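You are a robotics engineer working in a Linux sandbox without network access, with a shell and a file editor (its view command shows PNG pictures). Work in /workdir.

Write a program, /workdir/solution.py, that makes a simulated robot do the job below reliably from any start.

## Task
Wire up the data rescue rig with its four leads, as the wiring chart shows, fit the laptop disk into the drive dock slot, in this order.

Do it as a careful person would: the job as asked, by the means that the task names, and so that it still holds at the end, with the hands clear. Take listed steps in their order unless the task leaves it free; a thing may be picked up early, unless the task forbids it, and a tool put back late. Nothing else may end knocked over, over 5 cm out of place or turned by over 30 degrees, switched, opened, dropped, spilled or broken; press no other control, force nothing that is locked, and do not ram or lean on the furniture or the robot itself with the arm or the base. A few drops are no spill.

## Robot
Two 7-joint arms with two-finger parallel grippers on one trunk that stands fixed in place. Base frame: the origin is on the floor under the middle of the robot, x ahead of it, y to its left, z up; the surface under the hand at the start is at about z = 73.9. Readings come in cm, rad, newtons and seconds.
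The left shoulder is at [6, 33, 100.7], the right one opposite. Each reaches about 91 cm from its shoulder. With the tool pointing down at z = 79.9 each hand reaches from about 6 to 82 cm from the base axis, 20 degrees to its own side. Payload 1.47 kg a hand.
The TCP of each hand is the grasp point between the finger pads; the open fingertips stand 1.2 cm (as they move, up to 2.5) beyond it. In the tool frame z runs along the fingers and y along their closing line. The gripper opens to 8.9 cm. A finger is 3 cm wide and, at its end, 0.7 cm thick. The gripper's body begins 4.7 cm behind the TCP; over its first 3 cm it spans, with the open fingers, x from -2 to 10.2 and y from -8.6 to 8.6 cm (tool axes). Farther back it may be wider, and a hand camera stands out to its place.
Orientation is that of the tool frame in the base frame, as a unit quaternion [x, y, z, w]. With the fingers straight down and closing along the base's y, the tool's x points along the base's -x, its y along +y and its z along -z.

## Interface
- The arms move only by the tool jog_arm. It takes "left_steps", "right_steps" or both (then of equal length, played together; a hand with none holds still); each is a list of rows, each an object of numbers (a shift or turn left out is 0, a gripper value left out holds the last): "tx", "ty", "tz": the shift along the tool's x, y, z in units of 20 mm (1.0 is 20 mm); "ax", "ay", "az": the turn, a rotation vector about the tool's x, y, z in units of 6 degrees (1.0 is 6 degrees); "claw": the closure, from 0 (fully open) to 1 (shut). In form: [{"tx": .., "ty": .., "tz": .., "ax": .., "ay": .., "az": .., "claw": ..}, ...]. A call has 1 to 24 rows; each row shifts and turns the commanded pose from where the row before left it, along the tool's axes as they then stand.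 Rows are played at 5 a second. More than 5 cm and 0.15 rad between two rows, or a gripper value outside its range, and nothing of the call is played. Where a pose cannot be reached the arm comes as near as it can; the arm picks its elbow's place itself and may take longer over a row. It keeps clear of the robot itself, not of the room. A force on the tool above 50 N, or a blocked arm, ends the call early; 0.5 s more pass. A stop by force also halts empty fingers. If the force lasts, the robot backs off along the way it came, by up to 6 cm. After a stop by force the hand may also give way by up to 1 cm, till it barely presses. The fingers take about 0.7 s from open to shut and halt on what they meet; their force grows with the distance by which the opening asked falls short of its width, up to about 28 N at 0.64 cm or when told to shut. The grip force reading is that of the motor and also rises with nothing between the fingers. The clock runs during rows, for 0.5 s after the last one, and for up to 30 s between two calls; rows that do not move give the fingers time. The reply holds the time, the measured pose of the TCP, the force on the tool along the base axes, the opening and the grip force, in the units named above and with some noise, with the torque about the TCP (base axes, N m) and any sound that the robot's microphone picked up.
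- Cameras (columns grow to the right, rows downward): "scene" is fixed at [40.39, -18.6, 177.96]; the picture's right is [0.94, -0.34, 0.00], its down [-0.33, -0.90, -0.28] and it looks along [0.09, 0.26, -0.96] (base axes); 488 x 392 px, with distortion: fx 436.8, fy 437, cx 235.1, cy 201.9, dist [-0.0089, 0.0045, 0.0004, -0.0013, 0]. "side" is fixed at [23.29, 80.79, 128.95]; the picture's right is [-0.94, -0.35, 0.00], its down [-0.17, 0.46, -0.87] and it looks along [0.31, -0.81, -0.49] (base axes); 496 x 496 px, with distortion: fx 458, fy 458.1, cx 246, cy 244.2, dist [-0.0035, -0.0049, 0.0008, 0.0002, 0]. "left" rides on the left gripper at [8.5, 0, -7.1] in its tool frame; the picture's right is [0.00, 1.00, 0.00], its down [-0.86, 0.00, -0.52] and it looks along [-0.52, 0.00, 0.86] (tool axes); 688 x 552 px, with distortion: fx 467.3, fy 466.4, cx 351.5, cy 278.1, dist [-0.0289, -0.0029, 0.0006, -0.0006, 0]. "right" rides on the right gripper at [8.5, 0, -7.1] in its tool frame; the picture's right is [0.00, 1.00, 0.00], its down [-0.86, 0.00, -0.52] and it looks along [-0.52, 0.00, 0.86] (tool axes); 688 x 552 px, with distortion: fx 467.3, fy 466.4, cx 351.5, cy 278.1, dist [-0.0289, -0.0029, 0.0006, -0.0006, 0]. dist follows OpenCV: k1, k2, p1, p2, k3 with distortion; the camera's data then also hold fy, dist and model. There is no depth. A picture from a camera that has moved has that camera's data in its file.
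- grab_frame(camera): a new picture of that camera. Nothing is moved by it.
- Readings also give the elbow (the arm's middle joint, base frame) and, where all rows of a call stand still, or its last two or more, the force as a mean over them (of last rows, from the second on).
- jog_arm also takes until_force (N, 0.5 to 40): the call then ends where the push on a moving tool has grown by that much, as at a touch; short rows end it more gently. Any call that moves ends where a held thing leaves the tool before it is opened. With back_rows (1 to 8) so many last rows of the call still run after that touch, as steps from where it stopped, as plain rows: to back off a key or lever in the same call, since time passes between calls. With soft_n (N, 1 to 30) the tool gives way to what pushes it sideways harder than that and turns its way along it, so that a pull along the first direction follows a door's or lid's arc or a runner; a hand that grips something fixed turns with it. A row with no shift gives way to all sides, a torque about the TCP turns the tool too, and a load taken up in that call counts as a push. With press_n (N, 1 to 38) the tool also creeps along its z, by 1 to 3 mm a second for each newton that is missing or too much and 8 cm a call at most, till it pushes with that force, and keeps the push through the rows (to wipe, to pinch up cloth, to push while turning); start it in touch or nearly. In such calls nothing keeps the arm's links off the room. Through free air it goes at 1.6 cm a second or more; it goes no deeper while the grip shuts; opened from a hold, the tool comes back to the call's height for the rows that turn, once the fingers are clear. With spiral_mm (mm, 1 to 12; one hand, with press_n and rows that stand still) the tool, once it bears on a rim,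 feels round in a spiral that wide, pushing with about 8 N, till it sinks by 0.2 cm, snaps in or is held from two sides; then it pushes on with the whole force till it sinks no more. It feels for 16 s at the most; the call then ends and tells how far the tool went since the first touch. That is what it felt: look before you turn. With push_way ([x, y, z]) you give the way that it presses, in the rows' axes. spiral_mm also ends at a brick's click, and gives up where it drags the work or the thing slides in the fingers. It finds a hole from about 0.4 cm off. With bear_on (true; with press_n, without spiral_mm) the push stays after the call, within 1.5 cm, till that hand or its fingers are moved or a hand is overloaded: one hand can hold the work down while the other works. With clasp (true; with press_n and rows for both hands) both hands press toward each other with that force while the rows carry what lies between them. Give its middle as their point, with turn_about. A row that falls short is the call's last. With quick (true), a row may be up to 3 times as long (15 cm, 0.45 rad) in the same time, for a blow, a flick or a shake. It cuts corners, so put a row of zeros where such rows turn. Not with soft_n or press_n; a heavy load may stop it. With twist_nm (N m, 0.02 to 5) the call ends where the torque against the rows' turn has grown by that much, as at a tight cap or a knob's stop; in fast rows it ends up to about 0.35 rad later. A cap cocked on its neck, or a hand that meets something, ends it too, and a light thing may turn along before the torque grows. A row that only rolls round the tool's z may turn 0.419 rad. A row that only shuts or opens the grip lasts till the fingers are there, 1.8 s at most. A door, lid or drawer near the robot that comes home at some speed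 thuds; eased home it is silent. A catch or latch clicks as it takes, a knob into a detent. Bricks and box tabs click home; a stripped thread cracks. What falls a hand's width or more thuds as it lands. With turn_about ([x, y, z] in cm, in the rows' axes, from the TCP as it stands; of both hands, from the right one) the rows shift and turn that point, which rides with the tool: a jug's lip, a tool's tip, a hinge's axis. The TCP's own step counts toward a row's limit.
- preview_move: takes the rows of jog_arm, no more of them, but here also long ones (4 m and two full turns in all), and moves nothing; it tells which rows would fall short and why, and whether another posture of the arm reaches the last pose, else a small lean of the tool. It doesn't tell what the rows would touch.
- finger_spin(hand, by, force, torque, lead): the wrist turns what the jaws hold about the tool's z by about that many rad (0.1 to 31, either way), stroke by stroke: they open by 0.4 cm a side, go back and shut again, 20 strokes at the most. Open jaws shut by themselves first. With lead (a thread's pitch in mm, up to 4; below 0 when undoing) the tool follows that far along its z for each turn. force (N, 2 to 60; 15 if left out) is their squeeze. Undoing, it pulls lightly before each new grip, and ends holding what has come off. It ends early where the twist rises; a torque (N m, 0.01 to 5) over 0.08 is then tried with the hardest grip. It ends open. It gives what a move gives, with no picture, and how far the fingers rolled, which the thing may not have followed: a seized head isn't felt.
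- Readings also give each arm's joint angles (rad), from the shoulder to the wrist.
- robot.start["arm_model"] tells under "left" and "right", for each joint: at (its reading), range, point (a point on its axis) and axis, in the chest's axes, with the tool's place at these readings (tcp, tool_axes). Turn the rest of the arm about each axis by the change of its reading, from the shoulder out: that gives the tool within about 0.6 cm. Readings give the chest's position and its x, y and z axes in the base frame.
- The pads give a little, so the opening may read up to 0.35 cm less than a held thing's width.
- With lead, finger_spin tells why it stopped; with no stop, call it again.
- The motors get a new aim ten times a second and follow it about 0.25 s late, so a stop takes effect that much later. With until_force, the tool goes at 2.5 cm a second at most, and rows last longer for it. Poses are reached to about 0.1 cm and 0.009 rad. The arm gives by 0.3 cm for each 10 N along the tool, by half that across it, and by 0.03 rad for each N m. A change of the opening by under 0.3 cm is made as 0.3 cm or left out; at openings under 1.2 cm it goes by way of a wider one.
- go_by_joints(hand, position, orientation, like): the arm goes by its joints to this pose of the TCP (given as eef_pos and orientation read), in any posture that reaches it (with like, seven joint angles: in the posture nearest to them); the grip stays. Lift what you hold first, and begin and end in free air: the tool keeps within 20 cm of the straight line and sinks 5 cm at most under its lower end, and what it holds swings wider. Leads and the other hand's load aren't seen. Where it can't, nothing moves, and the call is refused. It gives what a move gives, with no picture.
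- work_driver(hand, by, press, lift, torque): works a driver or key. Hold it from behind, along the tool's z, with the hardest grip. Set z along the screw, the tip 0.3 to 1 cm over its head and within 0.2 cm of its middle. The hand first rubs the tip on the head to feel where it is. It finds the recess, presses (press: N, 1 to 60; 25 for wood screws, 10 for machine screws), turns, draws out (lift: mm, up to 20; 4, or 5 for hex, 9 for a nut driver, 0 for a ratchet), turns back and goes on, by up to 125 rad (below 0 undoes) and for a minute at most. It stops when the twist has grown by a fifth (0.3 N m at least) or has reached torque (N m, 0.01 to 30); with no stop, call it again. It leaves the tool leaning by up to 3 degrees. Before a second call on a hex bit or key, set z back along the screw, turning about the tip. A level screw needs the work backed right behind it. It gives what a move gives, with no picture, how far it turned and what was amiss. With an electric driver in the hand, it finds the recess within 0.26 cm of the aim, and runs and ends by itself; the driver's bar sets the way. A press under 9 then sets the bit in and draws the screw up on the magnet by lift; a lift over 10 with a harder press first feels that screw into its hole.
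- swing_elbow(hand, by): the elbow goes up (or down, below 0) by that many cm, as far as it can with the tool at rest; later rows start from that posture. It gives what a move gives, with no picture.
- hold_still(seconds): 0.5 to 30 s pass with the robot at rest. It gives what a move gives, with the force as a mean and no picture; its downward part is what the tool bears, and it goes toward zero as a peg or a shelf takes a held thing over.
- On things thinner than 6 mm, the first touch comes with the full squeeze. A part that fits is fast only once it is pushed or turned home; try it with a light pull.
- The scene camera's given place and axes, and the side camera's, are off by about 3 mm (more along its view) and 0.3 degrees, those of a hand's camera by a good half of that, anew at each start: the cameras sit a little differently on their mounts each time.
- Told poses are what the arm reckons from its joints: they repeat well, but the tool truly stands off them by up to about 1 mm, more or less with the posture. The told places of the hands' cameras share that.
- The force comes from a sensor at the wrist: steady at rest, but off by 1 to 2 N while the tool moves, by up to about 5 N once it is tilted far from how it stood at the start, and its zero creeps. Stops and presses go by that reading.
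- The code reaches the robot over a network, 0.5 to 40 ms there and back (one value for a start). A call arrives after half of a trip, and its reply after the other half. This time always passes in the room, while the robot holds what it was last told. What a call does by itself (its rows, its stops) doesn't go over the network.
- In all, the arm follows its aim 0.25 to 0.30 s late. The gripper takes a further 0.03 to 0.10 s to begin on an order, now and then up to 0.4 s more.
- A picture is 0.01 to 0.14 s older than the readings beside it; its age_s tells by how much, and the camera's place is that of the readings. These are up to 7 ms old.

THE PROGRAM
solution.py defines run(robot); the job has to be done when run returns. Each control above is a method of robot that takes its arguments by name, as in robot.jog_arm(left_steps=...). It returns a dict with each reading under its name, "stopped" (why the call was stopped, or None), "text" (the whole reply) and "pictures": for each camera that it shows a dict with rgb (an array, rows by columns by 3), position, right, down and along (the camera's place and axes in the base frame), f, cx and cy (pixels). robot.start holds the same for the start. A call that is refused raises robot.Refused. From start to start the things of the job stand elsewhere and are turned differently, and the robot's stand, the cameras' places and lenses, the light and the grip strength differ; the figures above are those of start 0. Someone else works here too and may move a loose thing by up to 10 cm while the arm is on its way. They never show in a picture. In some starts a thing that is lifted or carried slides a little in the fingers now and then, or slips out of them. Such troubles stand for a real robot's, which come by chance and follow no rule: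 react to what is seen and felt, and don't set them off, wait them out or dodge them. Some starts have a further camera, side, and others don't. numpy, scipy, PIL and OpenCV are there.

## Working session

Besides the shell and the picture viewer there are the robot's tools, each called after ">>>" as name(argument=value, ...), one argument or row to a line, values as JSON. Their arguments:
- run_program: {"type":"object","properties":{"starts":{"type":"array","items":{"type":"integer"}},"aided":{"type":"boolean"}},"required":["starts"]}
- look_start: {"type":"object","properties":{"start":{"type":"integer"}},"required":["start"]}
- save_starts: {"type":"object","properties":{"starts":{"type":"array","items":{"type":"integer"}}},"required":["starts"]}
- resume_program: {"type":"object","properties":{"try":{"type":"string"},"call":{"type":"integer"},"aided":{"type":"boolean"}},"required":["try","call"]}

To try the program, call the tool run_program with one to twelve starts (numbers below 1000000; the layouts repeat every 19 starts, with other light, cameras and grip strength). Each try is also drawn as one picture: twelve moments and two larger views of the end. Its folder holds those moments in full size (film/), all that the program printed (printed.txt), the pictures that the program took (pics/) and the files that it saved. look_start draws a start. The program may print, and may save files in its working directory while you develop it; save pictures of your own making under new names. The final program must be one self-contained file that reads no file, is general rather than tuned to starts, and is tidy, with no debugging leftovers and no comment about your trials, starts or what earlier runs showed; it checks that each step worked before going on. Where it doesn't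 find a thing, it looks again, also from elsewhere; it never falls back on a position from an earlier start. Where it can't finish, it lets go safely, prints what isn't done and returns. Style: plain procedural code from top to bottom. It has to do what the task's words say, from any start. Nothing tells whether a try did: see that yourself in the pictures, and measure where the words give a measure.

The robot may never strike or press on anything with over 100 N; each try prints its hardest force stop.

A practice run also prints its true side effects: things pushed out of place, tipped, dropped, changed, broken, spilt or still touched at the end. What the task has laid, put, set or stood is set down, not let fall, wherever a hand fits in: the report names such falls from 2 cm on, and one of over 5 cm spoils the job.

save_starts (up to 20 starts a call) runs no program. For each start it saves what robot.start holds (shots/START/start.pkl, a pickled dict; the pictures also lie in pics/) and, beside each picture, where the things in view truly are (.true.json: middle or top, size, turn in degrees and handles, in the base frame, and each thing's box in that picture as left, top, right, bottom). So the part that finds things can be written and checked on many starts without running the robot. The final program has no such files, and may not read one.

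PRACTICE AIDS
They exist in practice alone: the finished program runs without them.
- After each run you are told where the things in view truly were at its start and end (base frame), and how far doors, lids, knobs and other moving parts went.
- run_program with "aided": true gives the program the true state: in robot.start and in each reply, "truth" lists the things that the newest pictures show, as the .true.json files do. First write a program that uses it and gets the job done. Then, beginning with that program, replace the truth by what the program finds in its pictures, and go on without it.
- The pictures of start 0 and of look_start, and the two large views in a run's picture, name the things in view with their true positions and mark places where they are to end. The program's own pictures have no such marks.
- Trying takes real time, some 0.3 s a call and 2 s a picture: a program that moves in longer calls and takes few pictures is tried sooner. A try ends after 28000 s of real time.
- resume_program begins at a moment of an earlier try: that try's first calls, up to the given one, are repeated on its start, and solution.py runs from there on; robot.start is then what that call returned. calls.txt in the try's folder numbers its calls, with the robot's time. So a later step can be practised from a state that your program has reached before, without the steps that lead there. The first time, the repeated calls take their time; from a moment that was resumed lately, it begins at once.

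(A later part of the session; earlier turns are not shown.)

```bash
cd /workdir && for d in runs/040_*; do echo "== $d"; cat $d/printed.txt; cmp $d/solution.py solution.py; done; sed -n 760,1400p solution.py
```

```text
== runs/040_start198
== runs/040_start199
== runs/040_start200
== runs/040_start201
== runs/040_start202
== runs/040_start203
== runs/040_start204
== runs/040_start205
== runs/040_start206
== runs/040_start207
== runs/040_start208
== runs/040_start209
    for name, pose in job.devices.items():
        deep, wide, high = DEVICES[name].case
        boxes.append((pose, ((0, deep), (-wide / 2, wide / 2), (0, high))))
    for socket, colour in job.fitted.items():
        boxes += [(socket_pose(socket), block) for block in plug_blocks(colour)]
    return boxes


def solid_things():
    """Boxes round all that a hand must keep off: the rig, the stand and the disk."""
    return rig_things() + [(job.stand, block) for block in STAND] + [(job.disk, DISK_BOX)]


# ----------------------------------------------------------------------------------------
# The arms' postures
# ----------------------------------------------------------------------------------------

AWKWARD = 3.5


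def tool_pose(place, yaw=0.0, tilt=0.0):
    """Fingers down and the camera looking along the yaw; tilt swings the fingertips forward."""
    return frame(place, yaw, pitch=180 - tilt)


def make_hand(name, start):
    """An arm's chain of joints in the base frame, and the told pose of its camera on the tool."""
    model = start["arm_model"][name]
    chest = frame(start["chest position"])
    chest[:3, :3] = Rotation.from_matrix(np.transpose(start["chest axes"])).as_matrix()
    end = frame(model["tcp"])
    end[:3, :3] = Rotation.from_matrix(np.transpose(model["tool_axes"])).as_matrix()
    axes = np.array(model["axis"]) @ chest[:3, :3].T
    hand = SimpleNamespace(
        name=name, side=1 if name == "left" else -1, at=np.array(model["at"]),
        limits=np.transpose(model["range"]), points=placed(chest, model["point"]),
        axes=axes / np.linalg.norm(axes, axis=1, keepdims=True), end=chest @ end,
        mount=np.eye(4), at_rest=np.zeros(3), parked=False, load=None)
    hand.aim = tool_of(hand)
    hand.camera = inverse(hand.aim) @ make_view(start["pictures"][name]).pose
    return hand


def tool_of(hand):
    pose = frame(job.reading[hand.name + "_eef_pos"])
    pose[:3, :3] = Rotation.from_quat(job.reading[hand.name + "_orientation"]).as_matrix()
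    return pose


def joints_of(hand):
    return np.array(job.reading[hand.name + "_joint angles"], float)


def roll_sign(hand):
    return 1 if joints_of(hand)[6] > 0 else -1


def force_on(hand):
    return np.array(job.reading[hand.name + "_ft_force"], float)


def opening_of(hand):
    return job.reading[hand.name + "_grip_width"]


def forward(hand, joints):
    """The tool's pose, and a point and the axis of every joint, at these joint angles."""
    moved, points, axes = np.eye(4), [], []
    for point, axis, angle in zip(hand.points, hand.axes, joints - hand.at):
        points.append(placed(moved, point))
        axes.append(moved[:3, :3] @ axis)
        hinge = np.eye(4)
        hinge[:3, :3] = turn_matrix(axis * angle)
        hinge[:3, 3] = point - hinge[:3, :3] @ point
        moved = moved @ hinge
    return moved @ hand.end, np.array(points), np.array(axes)


def swivel_of(points):
    """How far the elbow is swung to the left about the line from shoulder to wrist."""
    (x, y, z), elbow = points[4] - points[0], points[3] - points[0]
    left = np.array([-y, x, 0]) * np.sqrt(x * x + y * y + z * z)
    return np.arctan2(elbow @ left, elbow @ [-x * z, -y * z, x * x + y * y])


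def solve_joints(hand, pose, joints, swivel=None):
    """Joint angles near the given ones that reach a pose, with that swivel if given, or None."""
    for _ in range(30):
        now, points, axes = forward(hand, joints)
        error = np.r_[(pose[:3, 3] - now[:3, 3]) / 30, turn_vector(pose[:3, :3] @ now[:3, :3].T)]
        slopes = np.vstack([np.cross(axes, now[:3, 3] - points).T / 30, axes.T])
        if swivel is not None:
            row, swung = np.zeros(7), swivel_of(points)
            for joint in range(4):
                trial = points.copy()
                trial[joint:] += 1e-4 * np.cross(axes[joint], points[joint:] - points[joint])
                row[joint] = (swivel_of(trial) - swung) / 1e-4
            error, slopes = np.r_[error, swivel - swung], np.vstack([slopes, row])
        if np.abs(error).max() < 5e-4:
            return joints
        step = slopes.T @ np.linalg.solve(slopes @ slopes.T + 1e-5 * np.eye(len(error)), error)
        joints = joints + step * min(1, 0.5 / np.abs(step).max())
    return None


def postures(hand, pose):
    """The postures (cost, joints) that reach a pose, the best first.

    The shoulder gives each place of the elbow in two ways, one of them wound half a turn round.
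    """
    found = []
    x, y, _ = place_of(pose) - hand.points[0]
    upright = solve_joints(hand, pose, np.array(
        [-hand.side * np.arctan2(y, x), 0.4, 0, 2.1, 0, 0.7,
         hand.side * (np.radians(yaw_of(pose)) - np.arctan2(y, x))]), 0.0)
    for swivels in (range(0, 49, 12), range(-12, -49, -12)):
        joints = upright
        for swivel in swivels:
            if joints is not None:
                joints = solve_joints(hand, pose, joints, np.radians(swivel))
            if joints is None:
                break
            room = wall_room(hand, joints)
            for twin in (joints, joints * [1, -1, 1, 1, 1, 1, 1] + [np.pi, 0, np.pi, 0, 0, 0, 0]):
                twin = np.radians(wrapped(np.degrees(twin)))
                margin, bend = joint_margin(hand, twin), twin[3]
                cost = ((swivel / 40) ** 2 + 8 * max(0.35 - margin, 0) + 20 * max(0.15 - margin, 0)
                        + 2 * max(1 - bend, 0) + 10 * max(0.5 - bend, 0) + max(4 - room, 0)
                        + 0.2 * max(-hand.side * pose[1, 3] - 8, 0) + 0.2 * (np.cos(twin[2]) < 0))
                if margin > 0.04 and bend > 0.25 and room > 0:
                    found.append((cost, twin))
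    return sorted(found, key=lambda posture: posture[0])


def reach_costs(hand, pose):
    """How awkward a pose is at best, for each sign of the wrist's roll that reaches it.

    The roll's stop lies where the camera faces the shoulder, so what is held cannot be
    taken from one sign to the other there. Swinging the elbow moves the stop out of the way.
    """
    return {sign: cost for cost, joints in reversed(postures(hand, pose))
            for sign in (-1, 1) if has_sign(joints, sign)}


def has_sign(joints, sign):
    """Whether the wrist's roll has that sign; far from its stop it has both."""
    return sign * joints[6] > -1.0


def joint_margin(hand, joints):
    return np.minimum(joints - hand.limits[0], hand.limits[1] - joints).min()


def wall_room(hand, joints):
    """How much nearer the arm may come to the wall at the monitor's end of the bench."""
    elbow, wrist = forward(hand, joints)[1][[3, 5]]
    room = elbow[1] - job.hands["right"].points[0, 1] + 8
    if "SMALL MONITOR" not in job.devices:
        return room
    wall = job.devices["SMALL MONITOR"] @ frame((0, -14, 0))
    elbow_room, wrist_room = placed(inverse(wall), [elbow, wrist])[:, 1]
    return min(max(room, elbow_room), wrist_room)


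# ----------------------------------------------------------------------------------------
# Moving
# ----------------------------------------------------------------------------------------

CRUISE_HEIGHT = 16.0


def jog(hand, goal, step=2.0, **options):
    """Move the tool straight to a near pose in steps of that length; tell if it was stopped."""
    start, change = hand.aim, difference(hand.aim, goal)
    count = int(max(np.linalg.norm(change[:3]) / step, np.linalg.norm(change[3:]) / 0.12)) + 1
    count = min(count, 24)
    rows = []
    for index in range(count):
        shift = turn_matrix(change[3:] * index / count).T @ change[:3] / count / 2
        turn = np.degrees(change[3:]) / count / 6
        rows.append(dict(zip(("tx", "ty", "tz", "ax", "ay", "az"), map(float, (*shift, *turn)))))
    job.reading = job.robot.jog_arm(**{hand.name + "_steps": rows}, **options)
    now, stopped = tool_of(hand), bool(job.reading["stopped"])
    hand.aim = goal
    if stopped and "until_force" in options:
        way = place_of(goal) - place_of(start)
        short = (place_of(goal) - place_of(now)) @ way / (way @ way + 1e-9)
        hand.aim = shifted(goal, -short * way)
    elif stopped or distance(now, goal) > 0.5 + 0.1 * np.linalg.norm(force_on(hand)):
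        hand.aim = now
    return stopped


def settle(hand, goal):
    """Bring the tool to a near pose as exactly as the arm allows."""
    jog(hand, goal, step=0.8)
    for _ in range(2):
        error = place_of(goal) - place_of(tool_of(hand))
        if not 0.04 < np.abs(error[1:]).max() < 0.4:
            break
        jog(hand, shifted(hand.aim, 0.8 * error))


def set_opening(hand, opening):
    claw = float(np.clip(1 - opening / FULL_OPENING, 0, 1))
    if opening == 0 or abs(opening - opening_of(hand)) > 0.15:
        job.reading = job.robot.jog_arm(**{hand.name + "_steps": [{"claw": claw}]})


def waypoints(hand, start, end, stray, depth=4):
    """Stops (pose, joints) up to the end, between which moves by joints stay nearly straight.

    Gives None where there are no such stops.
    """
    off = 0.0
    for part in (0.25, 0.75, 0.5):
        joints = start[1] + part * (end[1] - start[1])
        passed = forward(hand, joints)[0]
        wanted = nudged(start[0], part * difference(start[0], end[0]))
        if abs(start[1][6] - end[1][6]) > 2:
            wanted[:3, :3] = passed[:3, :3]
        turned = np.linalg.norm(difference(passed, wanted)[3:])
        off = max(off, distance(passed, wanted) + 4 * turned)
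    if off < stray:
        return [end]
    joints = solve_joints(hand, wanted, joints) if depth else None
    if joints is None or joint_margin(hand, joints) < 0.02:
        return None
    first = waypoints(hand, start, (wanted, joints), stray, depth - 1)
    second = first and waypoints(hand, (wanted, joints), end, stray, depth - 1)
    return second and first + second


def balk(hand, reason):
    """The trouble of an arm that cannot go on; later plans favour the other arm or posture."""
    job.balks[hand.name, roll_sign(hand)] += 2
    return Trouble("the %s arm %s" % (hand.name, reason))


def give_way(hand):
    """Follow what pulls the hand, if anything does, so that a caught cable goes slack and drops.

    A pull that stays the same as the hand follows it is only an error of the sensor.
    """
    pull = force_on(hand) - hand.at_rest
    strength = np.linalg.norm(pull)
    for length in (1, 4) if strength > 3 else ():
        jog(hand, shifted(hand.aim, length * pull / strength), step=0.5,
            until_force=float(min(strength + 4, 40)))
        if strength < 7 and np.linalg.norm(force_on(hand) - hand.at_rest - pull) < 0.7:
            hand.at_rest = force_on(hand)
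            return


def follow(hand, stops):
    """Move by joints from stop to stop; tell if the robot took all those moves."""
    for pose, joints in stops:
        try:
            job.reading = job.robot.go_by_joints(
                hand=hand.name, position=place_of(pose).tolist(), like=joints.tolist(),
                orientation=Rotation.from_matrix(pose[:3, :3]).as_quat().tolist())
        except job.robot.Refused:
            return False
        hand.aim = pose
        if job.reading["stopped"] or distance(tool_of(hand), pose) > 1.0:
            hand.aim = tool_of(hand)
            give_way(hand)
            raise Trouble("the %s arm was held up on its way" % hand.name)
    return True


def travel(hand, goal, sign=None, stray=0.8):
    """Move the tool nearly straight to a pose, with that sign of roll or else the present one."""
    start = tool_of(hand), joints_of(hand)
    signs = [sign] if sign else [one for one in (-1, 1) if has_sign(start[1], one)]
    routes = (waypoints(hand, start, (goal, joints), stray) for _, joints in postures(hand, goal)
              if any(has_sign(joints, one) for one in signs))
    stops = next(filter(None, routes), None)
    if not (stops and follow(hand, stops)):
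        if np.linalg.norm(difference(hand.aim, goal)[3:]) < 1:
            jog(hand, goal)
        if np.abs(difference(tool_of(hand), goal) * [1, 1, 1, 10, 10, 10]).max() > 1:
            raise balk(hand, "cannot reach a pose")


def rise(hand):
    """Take an empty hand up until it is above everything on the table, and unwind its shoulder."""
    for _ in range(8):
        give_way(hand)
        lack = job.table + CRUISE_HEIGHT - hand.aim[2, 3]
        if lack < 1:
            break
        goal = shifted(hand.aim, UP * lack)
        if roll_sign(hand) not in reach_costs(hand, goal):
            goal = shifted(goal, (hand.points[0] - place_of(goal)) * (0.1, 0.1, 0))
        touched = jog(hand, goal, step=0.5, until_force=5)
        if not touched and distance(hand.aim, goal) > 1 and not attempt(travel, hand, goal):
            jog(hand, shifted(goal, (0, 6 * hand.side, 0)), step=0.5, until_force=5)
    else:
        raise Trouble("the %s hand does not come free" % hand.name)
    if np.cos(joints_of(hand)[2]) < 0:
        upper_arm_upright = np.array([0.4, 0, 0, 1.7, 0, 1.44, 2.2 * roll_sign(hand)])
        travel(hand, forward(hand, upper_arm_upright)[0], stray=3.0)


def rest_pose(hand, sign):
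    """A pose in free air in front of the hand's own shoulder, clear of the other arm's work."""
    place = np.r_[hand.points[0, :2] + (25, 3 * hand.side), job.table + 27]
    return tool_pose(place, (7 - 35 * sign) * hand.side)


def park(hand):
    if not hand.parked:
        rise(hand)
        travel(hand, rest_pose(hand, roll_sign(hand)), stray=3.0)
        hand.parked = True


def entry_pose(goal):
    """The pose above everything on the table from which a hand comes down along its fingers."""
    lack = job.table + CRUISE_HEIGHT - goal[2, 3]
    return goal @ frame((0, 0, lack / goal[2, 2])) if lack > 1 else goal


def fly(hand, goal, sign=None):
    """Take an empty hand over everything to a pose, with the other hand out of the way."""
    costs, now = reach_costs(hand, goal), roll_sign(hand)
    if not costs:
        raise balk(hand, "cannot reach a pose")
    sign = sign or min(costs, key=lambda one: costs[one] + 2 * (one != now))
    for other in job.hands.values():
        if other is not hand:
            park(other)
    hand.parked = False
    rise(hand)
    if sign != now:
        travel(hand, rest_pose(hand, now), stray=3.0)
        travel(hand, rest_pose(hand, sign), sign, stray=3.0)
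    travel(hand, entry_pose(goal), sign, stray=2.0)
    if distance(entry_pose(goal), goal):
        travel(hand, goal, sign)
    if np.linalg.norm(force_on(hand)) < 6:
        hand.at_rest = force_on(hand)


def hand_view(hand, picture):
    """A view of a hand's camera, with the hand's own fingers masked."""
    view = make_view(picture, hand.mount)
    view.tool = view.pose @ inverse(hand.camera @ hand.mount)
    for block in finger_blocks(opening_of(hand)):
        blank_out(view, view.open, placed(view.tool, corners(*block)))
    return view


def look(hand):
    return hand_view(hand, job.robot.grab_frame(camera=hand.name)["pictures"][hand.name])


def look_at(target, yaw, tilt, span, hands=None):
    """A view of a place from that far, by the hand that gets there most easily, or None."""
    def effort(hand):
        return np.linalg.norm(target - hand.points[0]) + 12 * hand.parked

    for hand in sorted(hands or job.hands.values(), key=effort):
        tool = tool_pose((0, 0, 0), yaw, tilt)
        tool = shifted(tool, target - placed(tool @ hand.camera, (0, 0, span)))
        if any(cost < AWKWARD for cost, _ in postures(hand, tool)) and attempt(fly, hand, tool):
            set_opening(hand, FULL_OPENING)
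            return look(hand)
    return None


# ----------------------------------------------------------------------------------------
# Surveying the bench
# ----------------------------------------------------------------------------------------

def calibrate_camera(hand):
    """Find how a hand's camera sits on its mount, from the fingers against the bare table."""
    best = 0.4
    for aside in (5, -hand.side * 15, -hand.side * 28):
        target = np.r_[hand.points[0, :2] + (26, aside), job.table]
        yaw = np.degrees(np.arctan2(aside, 30)) - 25 * hand.side * roll_sign(hand)
        view = look_at(target, yaw, -25, 33, [hand])
        if view:
            mount, share = camera_mount(view, view.tool, opening_of(hand))
            if share > best:
                hand.mount, best = hand.mount @ mount, share
        if best > 0.7:
            return


def wide_views(first):
    """The given views, then new ones from above all along the bench."""
    yield from first
    for ahead, aside in ((55, 30), (55, 0), (42, 45), (42, 15), (68, 15), (55, -25)):
        view = look_at(np.array([ahead, aside, job.table]), 0, -5, 40)
        if view:
            yield view


def look_at_front(pose):
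    return look_at(placed(pose, (0, 0, 4)), yaw_of(pose), 20, 29)


def locate_device(name, guess):
    """Look at a device's front near a guessed pose and note where it is; tell if it was there."""
    view = look_at_front(guess)
    if not view:
        return False
    guesses = [guess @ frame((depth, 0, 0), yaw) for depth in np.arange(-4.5, 5, 1.5)
               for yaw in (-12, -6, 0, 6, 12)]
    pose = search_print(view, device_print(name), guesses, 6.0)[1]
    pose, score = fit_print(view, device_print(name), pose, UPRIGHT)
    if score > 0.55:
        job.devices[name] = pose
    return score > 0.55


def find_rig(start_views):
    """Find the blue dock, then the other devices along its row, and the table's height."""
    for view in wide_views(start_views):
        top = patch_of(view, colour_layer(view, "blue") > 0.22, job.table + 6, 3.2)
        if top is not None and locate_device("DRIVE DOCK", frame(top - (1, 0, 6))):
            break
    else:
        raise Trouble("the drive dock was not found")
    job.rig = job.devices["DRIVE DOCK"]
    job.table = job.rig[2, 3]
    for name, device in DEVICES.items():
        guesses = (job.rig @ frame((0, aside - device.right, 0)) for aside in (0, 10, -10, 20, -20))
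        if name not in job.devices and not any(locate_device(name, guess) for guess in guesses):
            raise Trouble("the %s was not found" % name.lower())
    job.table = np.median([pose[2, 3] for pose in job.devices.values()])
    for pose in job.devices.values():
        pose[:3, 3] += (job.table - pose[2, 3]) * (UP - pose[:3, 0])
    places = np.array([place_of(pose) for pose in job.devices.values()])
    slope = np.polyfit(places[:, 1], places[:, 0], 1)[0]
    job.rig = frame(place_of(job.rig), -np.degrees(np.arctan(slope)))


def stand_in(view):
    """Where a view shows the dull red drive stand, or None."""
    layer = colour_layer(view, "red")
    near_lead = cv2.dilate(np.uint8(layer > 0.4), disc(9)) > 0
    return patch_of(view, (layer > 0.1) & ~near_lead & (front_mask(view) > 0), job.table + 2.4, 1.3)


def find_disk(first_views):
    """Find the disk in its stand by its label."""
    for view in wide_views(first_views):
        stand = stand_in(view)
        for yaw in () if stand is None else (90, 30, 140, -40):
            close = look_at(stand + 4 * UP, yaw, 15, 27)
            if not close:
                continue
            guesses = [frame(stand - 1.7 * UP, yaw + turn) @ frame((depth, 0, 0))
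                       for turn in range(-56, 57, 8) for depth in np.arange(-3, 4.6, 1.5)]
            pose, score = fit_disk(close, guesses, 4.0, UPRIGHT)
            if score > 0.55:
                job.stand = job.disk = pose
                return
    raise Trouble("the disk was not found")


def lying_disk(view, guesses, reach):
    """The pose and score of a fallen disk; if it touches the table, that gives its distance."""
    pose, score = fit_disk(view, guesses, reach, ANYHOW)
    ray = placed(pose, (0, 0, DISK[2] / 2)) - place_of(view.pose)
    above = placed(pose, corners(*DISK_BOX))[:, 2].min() - job.table
    return shifted(pose, -ray * above * (above < 1) / ray[2]), score


def gold_streaks(view):
    """For each thin golden streak in a view, the rays through its ends, per cm of height."""
    layer = colour_layer(view, "yellow")
    gold = np.uint8(cv2.morphologyEx(layer, cv2.MORPH_TOPHAT, disc(13)) > 0.07) * view.open
    for streak in cv2.findContours(gold, cv2.RETR_EXTERNAL, cv2.CHAIN_APPROX_NONE)[0]:
        hull = cv2.convexHull(streak)[:, 0]
        spans = np.linalg.norm(hull - hull[:, None], axis=2)
        ends = hull[list(np.unravel_index(spans.argmax(), spans.shape))]
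        rays = np.c_[ends, (1, 1)] @ (view.pose[:3, :3] @ inverse(view.lens)).T
        yield rays / rays[:, 2:]


def contact_guesses(view, place):
    """Poses of the disk near a place that put its gold contacts on a streak in a view."""
    eye, levels = place_of(view.pose), job.table + np.r_[0.5:6, 7, 8.5, 10]
    for rays, one, other in product(gold_streaks(view), levels, levels):
        ends = eye + rays * [[one - eye[2]], [other - eye[2]]]
        middle, (x, y, z) = ends.mean(0), ends[1] - ends[0]
        right_length = 0.82 < np.linalg.norm((x, y, z)) / CONTACTS[0] < 1.04
        if right_length and np.linalg.norm(middle - place) < 20:
            yaw, roll = np.degrees([np.arctan2(-x, y), np.arctan2(z, np.hypot(x, y))])
            for turn, pitch in product((0, 180), range(0, 360, 15)):
                yield frame(middle, yaw, 0, roll) @ frame(yaw=turn, pitch=pitch)


def disk_in(view, place):
    """The likeliest pose of the disk, standing, leaning or lying near a place, and its score."""
    standing = [frame(place, yaw_of(view.tool) + 180 + turn) @ frame((depth, 0, 0))
                for turn in range(-56, 57, 8) for depth in np.arange(-9, 10, 1.5)]
    label_up = [frame(place + UP * height, turn, pitch) @ frame((0, 0, -DISK[2] / 2))
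                for turn in range(0, 360, 8)
                for height, pitch in ((0.5, 90), (2, 70), (2, 110), (4, 45))]
    fits = [fit_disk(view, standing, 15, UPRIGHT), lying_disk(view, label_up, 15)]
    fallen = [pose for pose in contact_guesses(view, place)
              if placed(pose, corners(*DISK_BOX))[:, 2].min() > job.table - 2]
    for side in (-1, 1):
        facing = [pose for pose in fallen
                  if side * difference(pose, view.pose)[0] > 0.35 * distance(pose, view.pose)]
        if facing:
            fits.append(lying_disk(view, facing, 1.0))
    return max(fits, key=lambda fit: fit[1])


def find_disk_again(last):
    """Find the disk round the place where it last was, or wherever else it may have got to."""
    others = placed(job.rig, [(-20, 22, 0), (-12, 4, 0), (0, 28, 0), (-17, -18, 0)])
    for place in (np.r_[last[:2], job.table], *others):
        best = 0.5
        for yaw, tilt in ((90, 0), (0, -15), (-90, 0), (150, 0), (-30, 15), (45, -25)):
            view = look_at(place + 3 * UP, yaw, tilt, 32)
            pose, score = disk_in(view, place) if view else (None, 0)
            if score > best:
                job.disk, job.views, best = pose, [view], score
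            if best > 0.7:
                break
        if best > 0.5:
            return
    find_disk([])


def on_rig(place):
    """A place in the rig's frame: x is 0 at the devices' fronts, y runs to the left."""
    return placed(inverse(job.rig), place)


def lane_of(socket):
    return on_rig(place_of(socket_pose(socket)))[1]


def open_sockets(colour):
    return [socket for socket in CHART[colour] if socket not in job.fitted]


def fitted_ends(colour):
    return [socket_pose(socket) for socket in CHART[colour] if socket in job.fitted]


def lead_views(colour):
    """The views taken since anything was last touched, then new ones round a lead's sockets."""
    yield from list(job.views)
    middle = np.mean([lane_of(socket) for socket in CHART[colour]])
    for ahead, aside, yaw in ((-15, 0, 0), (-10, -9, 30), (-10, 9, -30), (-18, -22, 0),
                              (-18, 22, 0), (-26, 0, 60), (-26, 0, -60)):
        view = look_at(placed(job.rig, (ahead, middle + aside, 0)), yaw_of(job.rig) + yaw, -10, 34)
        if view:
            job.views.append(view)
            yield view


def find_plugs(colour):
    """The loose plugs of a lead, as far as they can be seen, from left to right."""
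    found, wanted = [], len(open_sockets(colour))
    for view in lead_views(colour):
        found = distinct(found + plugs_in(view, colour))[:wanted]
        if len(found) == wanted and found[-1].sureness > 1.3:
            break
    for plug in found:
        plug.mates = [other for other in found if other is not plug]
    return sorted(found, key=lambda plug: -on_rig(placed(plug.pose, (-5, 0, 0)))[1])


# ----------------------------------------------------------------------------------------
# Planning
# ----------------------------------------------------------------------------------------

HOVER = 6.0
LANE_WIDTH = 3.3
LOOP_DEPTH = 22.0
ANYWHERE = (-np.inf, 1)


def solid_points():
    """Points over the tops of the things that a hand must not touch."""
    points = []
    for pose, (xs, ys, zs) in solid_things():
        grid = [np.linspace(*ends, int((ends[1] - ends[0]) / 0.6) + 2) for ends in (xs, ys)]
        points.append(placed(pose, corners(*grid, zs[1:])))
    return np.vstack(points)


def lead_spots(view, mask, colour, hanging):
    """Where the pixels of a lead lie: on the table, or on a cable that hangs from a socket."""
    rows, columns = np.nonzero((lead_mask(view, colour) * mask)[::3, ::3])
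    rays = np.c_[3 * columns, 3 * rows, np.ones(len(rows))] @ inverse(view.lens).T
    rays = rays @ view.pose[:3, :3].T
    rays /= rays[:, 2:]
    eye = place_of(view.pose)
    spots = eye + rays * (job.table + 0.4 - eye[2])
    for _ in range(4 * hanging):
        height = np.interp(on_rig(spots)[:, 0], (-17, -6), (0.4, SOCKET_HEIGHT))
        spots = eye + rays * (job.table + height - eye[2])[:, None]
    return spots


def lead_points(view, colours, plug=None):
    """Wherever the leads of these colours may be, as a view shows them, but for one plug."""
    mask = table_mask(view)
    for block in plug_blocks(plug.colour) if plug else ():
        blank_out(view, mask, placed(plug.pose, corners(*block)), rim=6)
    return np.vstack([lead_spots(view, mask, colour, hanging) for colour in colours
                      for hanging in {socket in job.fitted for socket in CHART[colour]}])


def other_things(view, colour):
    """Points of everything but the lead of that colour."""
    return np.vstack([solid_points(), lead_points(view, [one for one in CHART if one != colour])])


def own_lane(colour):
    """A lane in the part of the bench where a loose lead is in no other's way."""
    return min(map(lane_of, CHART[colour])) + 5.5


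def shut_in(colour, place):
    """Whether a fitted cable hangs between a place and a lead's own part of the bench."""
    ahead, aside, _ = on_rig(place)
    low, high = sorted((aside, own_lane(colour)))
    return ahead > -LOOP_DEPTH and any(
        other != colour and low < lane_of(socket) < high for socket, other in job.fitted.items())


def gripper_blocks(opening):
    """Boxes round the fingers, the gripper's body and its camera."""
    return finger_blocks(opening) + [((-3.2, 3.2), (-4.5, 4.5), (-12, -4.4)),
                                     ((-5.4, 6.6), (-2.5, 2.5), (-12, -8.0)),
                                     ((6.6, 11.4), (-2.0, 2.0), (-12, -6.1))]


def hand_blocks(opening):
```

```bash
cd /workdir && sed -n 1400,1800p solution.py
```

```text
def hand_blocks(opening):
    """Boxes round the gripper and round what its fingers hold."""
    between = (-1.6, 1.6), (-opening / 2, opening / 2), (0, finger_reach(opening))
    return gripper_blocks(opening) + [between]


def fingertip_height(tool, opening):
    """How far the lowest point of the fingers is above the table."""
    return min(placed(tool, plate)[:, 2].min() for plate in finger_plates(opening)) - job.table


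def gaps(tool, blocks, points):
    """How far each near point stays from a hand that comes in along its fingers."""
    near = points[np.linalg.norm(points - place_of(tool), axis=1) < 20]
    local, gap = placed(inverse(tool), near), np.full(len(near) + 1, 9.0)
    for block in blocks:
        low, high = np.sort(block, axis=1).T
        low[2] = -np.inf
        outside = np.maximum(np.maximum(low - local, local - high), 0)
        gap[1:] = np.minimum(gap[1:], np.linalg.norm(outside, axis=1))
    return gap


def grasp_pose(pose, opening, back, tilt, turn=0):
    """The tool's pose with the fingertips just off the table, so far behind a plug's shoulder."""
    tool = tool_pose(placed(pose, (-back, 0, 0)), yaw_of(pose) + turn, tilt)
    tool = tool @ frame((0, 0, 0.4 - finger_reach(opening)))
    return shifted(tool, UP * (0.15 - fingertip_height(tool, opening)))


def grasps(plug, home):
    """Ways to take hold of a plug, the best first. Only a square one will do for plugging in."""
    solids, clutter = solid_points(), lead_points(plug.sight[0], CHART, plug)
    width, found = PLUGS[plug.colour].width, []
    near = solids[np.linalg.norm(solids - place_of(plug.pose), axis=1) < 22]
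    backs, tilts = (2.0, 2.5, 1.2, 3.2, 0.2, 4.9, 6.2), (0, 10, 22, 35, -10, -22, -35, -48)
    for back, tilt, turn, spare in product(backs, tilts, (0, 180), (1.5, 0.7)):
        tool = grasp_pose(plug.pose, width + spare, back, tilt, turn)
        blocks = hand_blocks(width + spare)
        square = back in (2.0, 2.5) and abs(tilt) <= 10
        if square and home is not None:
            square = gaps(home @ inverse(plug.pose) @ tool, hand_blocks(width), solids).min() > 0.1
        cost = (abs(back - 2) * 0.5 + abs(tilt) / 12 + turn / 50 + 0.3 * (spare < 1)
                + (4 + 3 * job.shifts[plug.colour]) * (not square)
                + 4 * job.misses[plug.colour, back])
        room = gaps(tool, blocks, near).min()
        if room > 0.15:
            caught = np.count_nonzero(gaps(tool, blocks, clutter) < 0.1)
            found.append(SimpleNamespace(
                tool=tool, opening=width + spare, square=square, back=back,
                cost=cost + 2 * max(0.8 - room, 0) + min(caught, 6) * 1.2 + caught / 12))
    return sorted(found, key=lambda grasp: grasp.cost)


def arm_for(poses):
    """The (cost, hand, sign of roll) that reaches all these tool poses best, or None."""
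    choices = []
    for hand in job.hands.values():
        costs = {sign: 0.7 * hand.parked + 0.5 * (sign != roll_sign(hand)) for sign in (-1, 1)}
        for pose in poses:
            options = reach_costs(hand, pose) if costs else {}
            costs = {sign: costs[sign] + options[sign] * 3 / len(poses) for sign in costs
                     if options.get(sign, np.inf) < AWKWARD}
        choices += [(cost + job.balks[hand.name, sign], hand, sign) for sign, cost in costs.items()]
    return min(choices, key=lambda choice: choice[0], default=None)


def plan_grasp(plug, home, spot):
    """The best grasp and arm that take a plug home or else to a free spot, or None."""
    best = None
    for grasp in grasps(plug, home)[:120]:
        if best and grasp.cost > best.cost:
            break
        for goal, detour in ((home if grasp.square else None, 0), (spot, 6 * grasp.square)):
            if goal is None:
                continue
            ends = [goal @ frame((ahead, 0, 0)) @ inverse(plug.pose) @ grasp.tool
                    for ahead in ((0, -6) if goal is home else (0,))]
            arm = arm_for([grasp.tool, grasp.tool @ frame((0, 0, -HOVER))] + ends)
            if arm:
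                grasp.cost += arm[0] + detour * (home is not None)
                grasp.hand, grasp.sign, grasp.square = arm[1], arm[2], goal is home
                best = grasp if not best or grasp.cost < best.cost else best
                break
    return best


def cable_stretches(view, colour):
    """Poses on the straight stretches of a lead that lie free on the table, x along the cable."""
    spots, stretches = lead_spots(view, table_mask(view), colour, False), []
    for spot in np.unique(spots.round(), axis=0):
        near = spots[np.linalg.norm(spots - spot, axis=1) < 1.9]
        (across, along), axes = np.linalg.eigh(np.cov(near[:, :2].T, bias=True))
        pose = frame(near.mean(0), np.degrees(np.arctan2(axes[1, 1], axes[0, 1])))
        if (along > 0.8 and across < 0.07 and on_rig(spot)[0] > -LOOP_DEPTH - 2
                and all(distance(pose, end) > 15 for end in fitted_ends(colour))
                and not shut_in(colour, spot)):
            stretches.append(pose)
    return stretches


def plan_pull(view, colour, near):
    """A grasp of a lead's cable that pulls it to its own part of the bench, or None.

    It lies as near to a pose as may be or, without one, as far from that part.
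    """
    things, opening = other_things(view, colour), 2.6
    middle = job.rig @ frame((-16, own_lane(colour), 0.4))
    for pose in sorted(cable_stretches(view, colour), key=lambda one: (
            -distance(one, middle) if near is None else distance(one, near))):
        way = (place_of(middle) - place_of(pose)) / distance(middle, pose)
        choices = []
        for part, turn in product((1, 0.7, 0.5), (0, 180)):
            pull = way * part * np.clip(distance(middle, pose) + 3, 7, 14)
            tool = grasp_pose(pose, opening, 0, 0, turn)
            ends = [tool, tool @ frame((0, 0, -HOVER)), shifted(tool, pull)]
            room = min(gaps(end, hand_blocks(opening), things).min() for end in ends)
            arm = room > 0.4 and arm_for(ends)
            if arm:
                choices.append(SimpleNamespace(
                    cost=arm[0] - 20 * part, hand=arm[1], sign=arm[2], tool=tool, opening=opening,
                    pose=pose, spot=shifted(pose, pull)))
        if choices:
            return min(choices, key=lambda grasp: grasp.cost)
    return None


def free_spot(plug, bound):
    """A pose near a plug's own where it would lie clear of everything, beyond a bound."""
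    things, (edge, side) = other_things(plug.sight[0], plug.colour), bound
    now, best = on_rig(place_of(plug.pose)), None
    anchors = fitted_ends(plug.colour)
    mates = [on_rig(place_of(pose))[1] for pose in [mate.pose for mate in plug.mates] + anchors]
    for ahead, aside in product((-6, -8, -10, -13, -16), now[1] + np.arange(-18, 19)):
        spot = job.rig @ frame((ahead, aside, PLUGS[plug.colour].thick / 2))
        room = gaps(grasp_pose(spot, 3.4, 2.0, 0), hand_blocks(3.4), things).min()
        lane = min([abs(lane_of(socket) - aside) for socket in job.fitted] + [9])
        crossing = sum(max(4.5 - (aside - mate) * np.sign(now[1] - mate), 0) for mate in mates)
        cost = (np.hypot(ahead - now[0], aside - now[1]) / 3 + abs(ahead + 8) / 4
                + 8 * max(1.3 - room, 0) + 3 * max(5 - lane, 0)
                + 30 * shut_in(plug.colour, place_of(spot))
                + np.interp(side * (aside - edge), (0, 1, 4), (30, 5, 0))
                + sum(10 * max(distance(spot, end) - SPANS[plug.colour], 0) for end in anchors)
                + (10 if anchors else 3) * crossing)
        if not best or cost < best[0]:
            best = cost, spot
    return best[1]


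def next_move(todo):
    """The next plug to move (None if it is not found), its socket (None to clear it away),
    and the bound (lane, side) beyond which it may be laid down.

    The sockets to do come as (colour, socket), from right to left. A fitted cable hangs over
    the table in front of its sockets, so the plugs that lie there are cleared away first.
    """
    colour, socket = todo[0]
    plugs, lane, second = find_plugs(colour), lane_of(socket), dict(todo[1:2]).get(colour)
    if not plugs:
        return None, socket, ANYWHERE
    if len(plugs) == 2 and on_rig(plug_middle(plugs[0].pose))[1] < lane + LANE_WIDTH:
        return plugs[0], second, (lane + LANE_WIDTH, 1)
    edges = [lane_of(one) + side * LANE_WIDTH for one in CHART[colour] for side in (-1, 1)
             if one in (socket, second, *job.fitted)] + [on_rig(plug_middle(plugs[-1].pose))[1]]
    for other in dict(todo[:3]):
        if other == colour or job.shifts[other] + job.failures[colour] >= 4:
            continue
        side = 1 if own_lane(other) > own_lane(colour) else -1
        edge, others = side * max(side * one for one in edges), find_plugs(other)[::side]
        places = [on_rig(plug_middle(plug.pose)) for plug in others]
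        if any(ahead > -LOOP_DEPTH and side * (aside - edge) < 0 for ahead, aside, _ in places):
            if len(others) == 2 and side * (places[0][1] - edge) < 4:
                return others[0], None, (edge + 4.5 * side, side)
            return others[-1], None, (edge, side)
    return plugs[-1], socket, ANYWHERE


# ----------------------------------------------------------------------------------------
# Wiring
# ----------------------------------------------------------------------------------------

def look_again(hand, plug):
    """The plug as the hand's camera now shows it; a stiff cable may hold its tail up."""
    view = look(hand)
    near = [one for one in plugs_in(view, plug.colour, [plug.pose])
            if distance(one.pose, plug.pose) < 2.5]
    if not near:
        raise Trouble("a %s plug is no longer where it was" % plug.colour)
    again = min(near, key=lambda one: distance(one.pose, plug.pose))
    again.mates = plug.mates
    pose, share = fit_outline(again.sight, *plug_shape(plug.colour, view, again.pose), again.pose,
                              [0.5, 0.5, 0.3, 0, 0.2, 0.2])
    if share > 0.8 and not -0.07 < pose[2, 0] < 0.18:
        lowest = plug_corners(plug.colour, pose)[:, 2].min()
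        ray = place_of(pose) - place_of(view.pose)
        again.pose = shifted(pose, ray * (job.table - lowest) / ray[2])
    return again


def approach(grasp):
    """Bring a grasp's hand over its place, opened for it."""
    rise(grasp.hand)
    set_opening(grasp.hand, grasp.opening)
    fly(grasp.hand, grasp.tool @ frame((0, 0, -HOVER)), grasp.sign)


def hover_over(plug, home, spot):
    """Bring a hand over a plug. Gives the plug as seen from there, and the grasp for it or None."""
    grasp = plan_grasp(plug, home, spot)
    for _ in range(3):
        if not grasp:
            return plug, None
        approach(grasp)
        plug = look_again(grasp.hand, plug)
        former, grasp = grasp, plan_grasp(plug, home, spot)
        if (grasp and grasp.hand is former.hand and grasp.sign == former.sign
                and np.abs(difference(former.tool, grasp.tool) * [1, 1, 1, 8, 8, 8]).max() < 1):
            return plug, grasp
    if grasp:
        approach(grasp)
    return plug, grasp


def close_on(hand, tool):
    """Go down to a grasp until the fingertips touch the table, and shut the fingers."""
    if not jog(hand, tool @ frame((0, 0, -0.3)), step=0.2, until_force=4):
        jog(hand, tool @ frame((0, 0, 0.6)), step=0.1, until_force=3)
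    above = tool_of(hand)[2, 3] + 0.15 - tool[2, 3]
    if above > 0.7:
        raise Trouble("the %s fingers came down on something" % hand.name)
    jog(hand, shifted(tool, UP * above))
    set_opening(hand, 0)
    if opening_of(hand) < EMPTY:
        raise Trouble("the %s fingers shut on nothing" % hand.name)


def pick_cable(colour, near):
    """Take hold of a lead's cable, to draw out a plug that is hidden or out of reach."""
    for view in lead_views(colour):
        grasp = plan_pull(view, colour, near)
        if grasp:
            break
    else:
        raise Trouble("no hand can get at the %s lead" % colour)
    approach(grasp)
    hand, again = grasp.hand, plan_pull(look(grasp.hand), colour, grasp.pose)
    if again and again.hand is hand and again.sign == grasp.sign:
        grasp = again
        travel(hand, grasp.tool @ frame((0, 0, -HOVER)))
    close_on(hand, grasp.tool)
    hand.load = SimpleNamespace(colour=colour, hold=inverse(grasp.tool) @ grasp.pose,
                                width=opening_of(hand), spot=grasp.spot, square=False)
    return hand


def pick_plug(plug, socket, bound):
    """Take hold of a plug or, where that cannot be done, of its cable. Gives the hand."""
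    job.misses[plug.colour] += 1
    moves = job.shifts[plug.colour] + job.failures[plug.colour]
    trapped = moves < 6 and shut_in(plug.colour, plug_middle(plug.pose))
    if trapped or job.misses[plug.colour] % 3 == 0:
        return pick_cable(plug.colour, plug.pose)
    spot = free_spot(plug, bound)
    plug, grasp = hover_over(plug, socket and socket_pose(socket), spot)
    if not grasp:
        return pick_cable(plug.colour, plug.pose)
    hand = grasp.hand
    job.misses[plug.colour, grasp.back] += 1
    set_opening(hand, grasp.opening)
    if jog(hand, grasp.tool @ frame((0, 0, -1.9)), step=0.5, until_force=5):
        raise Trouble("the hand met something above a %s plug" % plug.colour)
    if distance(look_again(hand, plug).pose, plug.pose) > 0.7:
        raise Trouble("a %s plug moved under the hand" % plug.colour)
    close_on(hand, grasp.tool)
    excess = opening_of(hand) - PLUGS[plug.colour].width
    hold = inverse(shifted(grasp.tool, place_of(tool_of(hand)) - place_of(grasp.tool))) @ plug.pose
    hold[1, 3] = (inverse(grasp.tool) @ plug.pose)[1, 3]
    hand.load = SimpleNamespace(colour=plug.colour, hold=hold, width=opening_of(hand), spot=spot,
                                square=grasp.square and abs(excess) < 0.13)
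    hand.load.seen = held_plug(hand, look(hand))
    return hand


def held_plug(hand, view):
    """The pixel at which a view shows the middle of the held plug."""
    colour, guess = hand.load.colour, view.tool @ hand.load.hold
    sight = view, colour_layer(view, colour), np.ones_like(view.open)
    pose, _ = fit_outline(sight, *plug_shape(colour, view, guess), guess,
                          [0.5, 0.05, 0.5, 0, 0.2, 0.02], reaches=(24, 16, 10, 6, 4, 3))
    return project(view, plug_middle(pose))


def check_grip(hand):
    if opening_of(hand) < hand.load.width - 0.2:
        raise Trouble("something slipped from the %s hand" % hand.name)


def check_hold(hand):
    """Make sure that the held plug has not slid in the fingers. Gives the view that shows it."""
    check_grip(hand)
    view = look(hand)
    if np.linalg.norm(held_plug(hand, view) - hand.load.seen) > 10:
        raise Trouble("a %s plug slid in the fingers" % hand.load.colour)
    return view


def carry(hand, goal, lift):
    """Carry the held plug over a pose, at least so high above the table and clear of everything."""
    start, end, solids = hand.aim, goal @ inverse(hand.load.hold), solid_points()
    body = plug_corners(hand.load.colour, hand.load.hold)
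    blocks = hand_blocks(opening_of(hand)) + [np.transpose([body.min(0), body.max(0)])]
    for height in np.arange(min(lift, 13), 14):
        up, over = (shifted(pose, UP * (job.table + height - (pose @ hand.load.hold)[2, 3]))
                    for pose in (start, end))
        rooms = [gaps(pose, blocks, solids).min() for pose in [up] + poses_between(up, over, 0.8)]
        if min(rooms) > min(0.8, 0.9 * rooms[0], 0.9 * rooms[-1]):
            break
    for pose in poses_between(start, up, 2.8) + poses_between(up, over, 3.5):
        before = hand.aim
        travel(hand, pose, stray=0.4)
        check_grip(hand)
        if np.linalg.norm(force_on(hand) - hand.at_rest) > 6:
            jog(hand, before)
            hand.load.spot = None
            raise Trouble("the %s lead is caught" % hand.load.colour)


def put_down(hand):
    """Lower what the hand holds until it rests on something, and let go of it."""
    for height, step, force in ((0.9, 0.5, 9), (0.2, 0.15, 4)):
        drop = fingertip_height(hand.aim, opening_of(hand)) - height
        if drop > 0 and jog(hand, shifted(hand.aim, -UP * drop), step=step, until_force=force):
            break
    let_go(hand)


def let_go(hand):
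    """Open the fingers a little and draw the hand back along them."""
    set_opening(hand, min(max(opening_of(hand), 1.2) + 0.9, FULL_OPENING))
    hand.load = None
    jog(hand, hand.aim @ frame((0, 0, -4)), step=1.5)


def ease_off(hand):
    """Take the strain off a hand that presses on something."""
    jog(hand, shifted(hand.aim, place_of(tool_of(hand)) - place_of(hand.aim)), step=0.5)


def push_in(hand, home, way, limit):
    """Push on towards the tool's home pose, giving way sideways, up to a limit of force.

    Yields how far short of home the tool is and how hard it pushes, and None for a plug's snap.
    """
    at_rest, step = force_on(hand), 0.4 * way
    for _ in range(30):
        stopped = jog(hand, shifted(hand.aim, step), step=0.2)
        load = force_on(hand) - at_rest
        push, lack = -load @ way, (place_of(home) - place_of(tool_of(hand))) @ way
        if "snap" in job.reading["text"]:
            jog(hand, shifted(hand.aim, 0.15 * way))
            yield None
        yield lack, push
        if stopped or push > limit or lack < -0.3:
            return
        step = (0.3 if push < limit - 9 else 0.15) * way + 0.04 * (load + push * way)


def start_plug(hand, home, way):
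    """Push the held plug from just outside its socket; it ends "home", "started" or "blocked"."""
    tip = PLUGS[hand.load.colour].tip
    settle(hand, shifted(home, -way * (tip + 0.3)))
    touch = None
    for state in push_in(hand, home, way, 29):
        if state is None:
            return "home"
        lack, push = state
        touch = touch or (state if push > 2 else None)
        if touch and push > touch[1] + 9 and lack > max(touch[0] - 0.08, 0.6):
            return "blocked"
    return "started" if touch and lack < touch[0] - 0.15 else "blocked"


def press_home(hand, goal):
    """Press on the back of a started plug, with a finger each side of its cable."""
    plug, way = PLUGS[hand.load.colour], goal[:3, 0]
    set_opening(hand, plug.width + 0.9)
    hand.load = None
    home = tool_pose(placed(goal, (-BODY_LENGTH - 1.55, 0, finger_reach(0.8) - 1.1)),
                     yaw_of(hand.aim) + 180)
    jog(hand, shifted(hand.aim, -way * (plug.tip + 2.5)), step=1.0)
    settle(hand, shifted(home, -way * (plug.tip + 0.2)))
    set_opening(hand, 0.8)
    done = any(state is None or (state[0] < 0.1 and state[1] > 35)
               for state in push_in(hand, home, way, 41))
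    jog(hand, shifted(home, -way * plug.tip), step=0.5)
    return done


def plug_in(hand, socket):
    """Carry the held plug to its socket and push it in; tell if it went fully home."""
    load, device = hand.load, job.devices[socket[0]]
```

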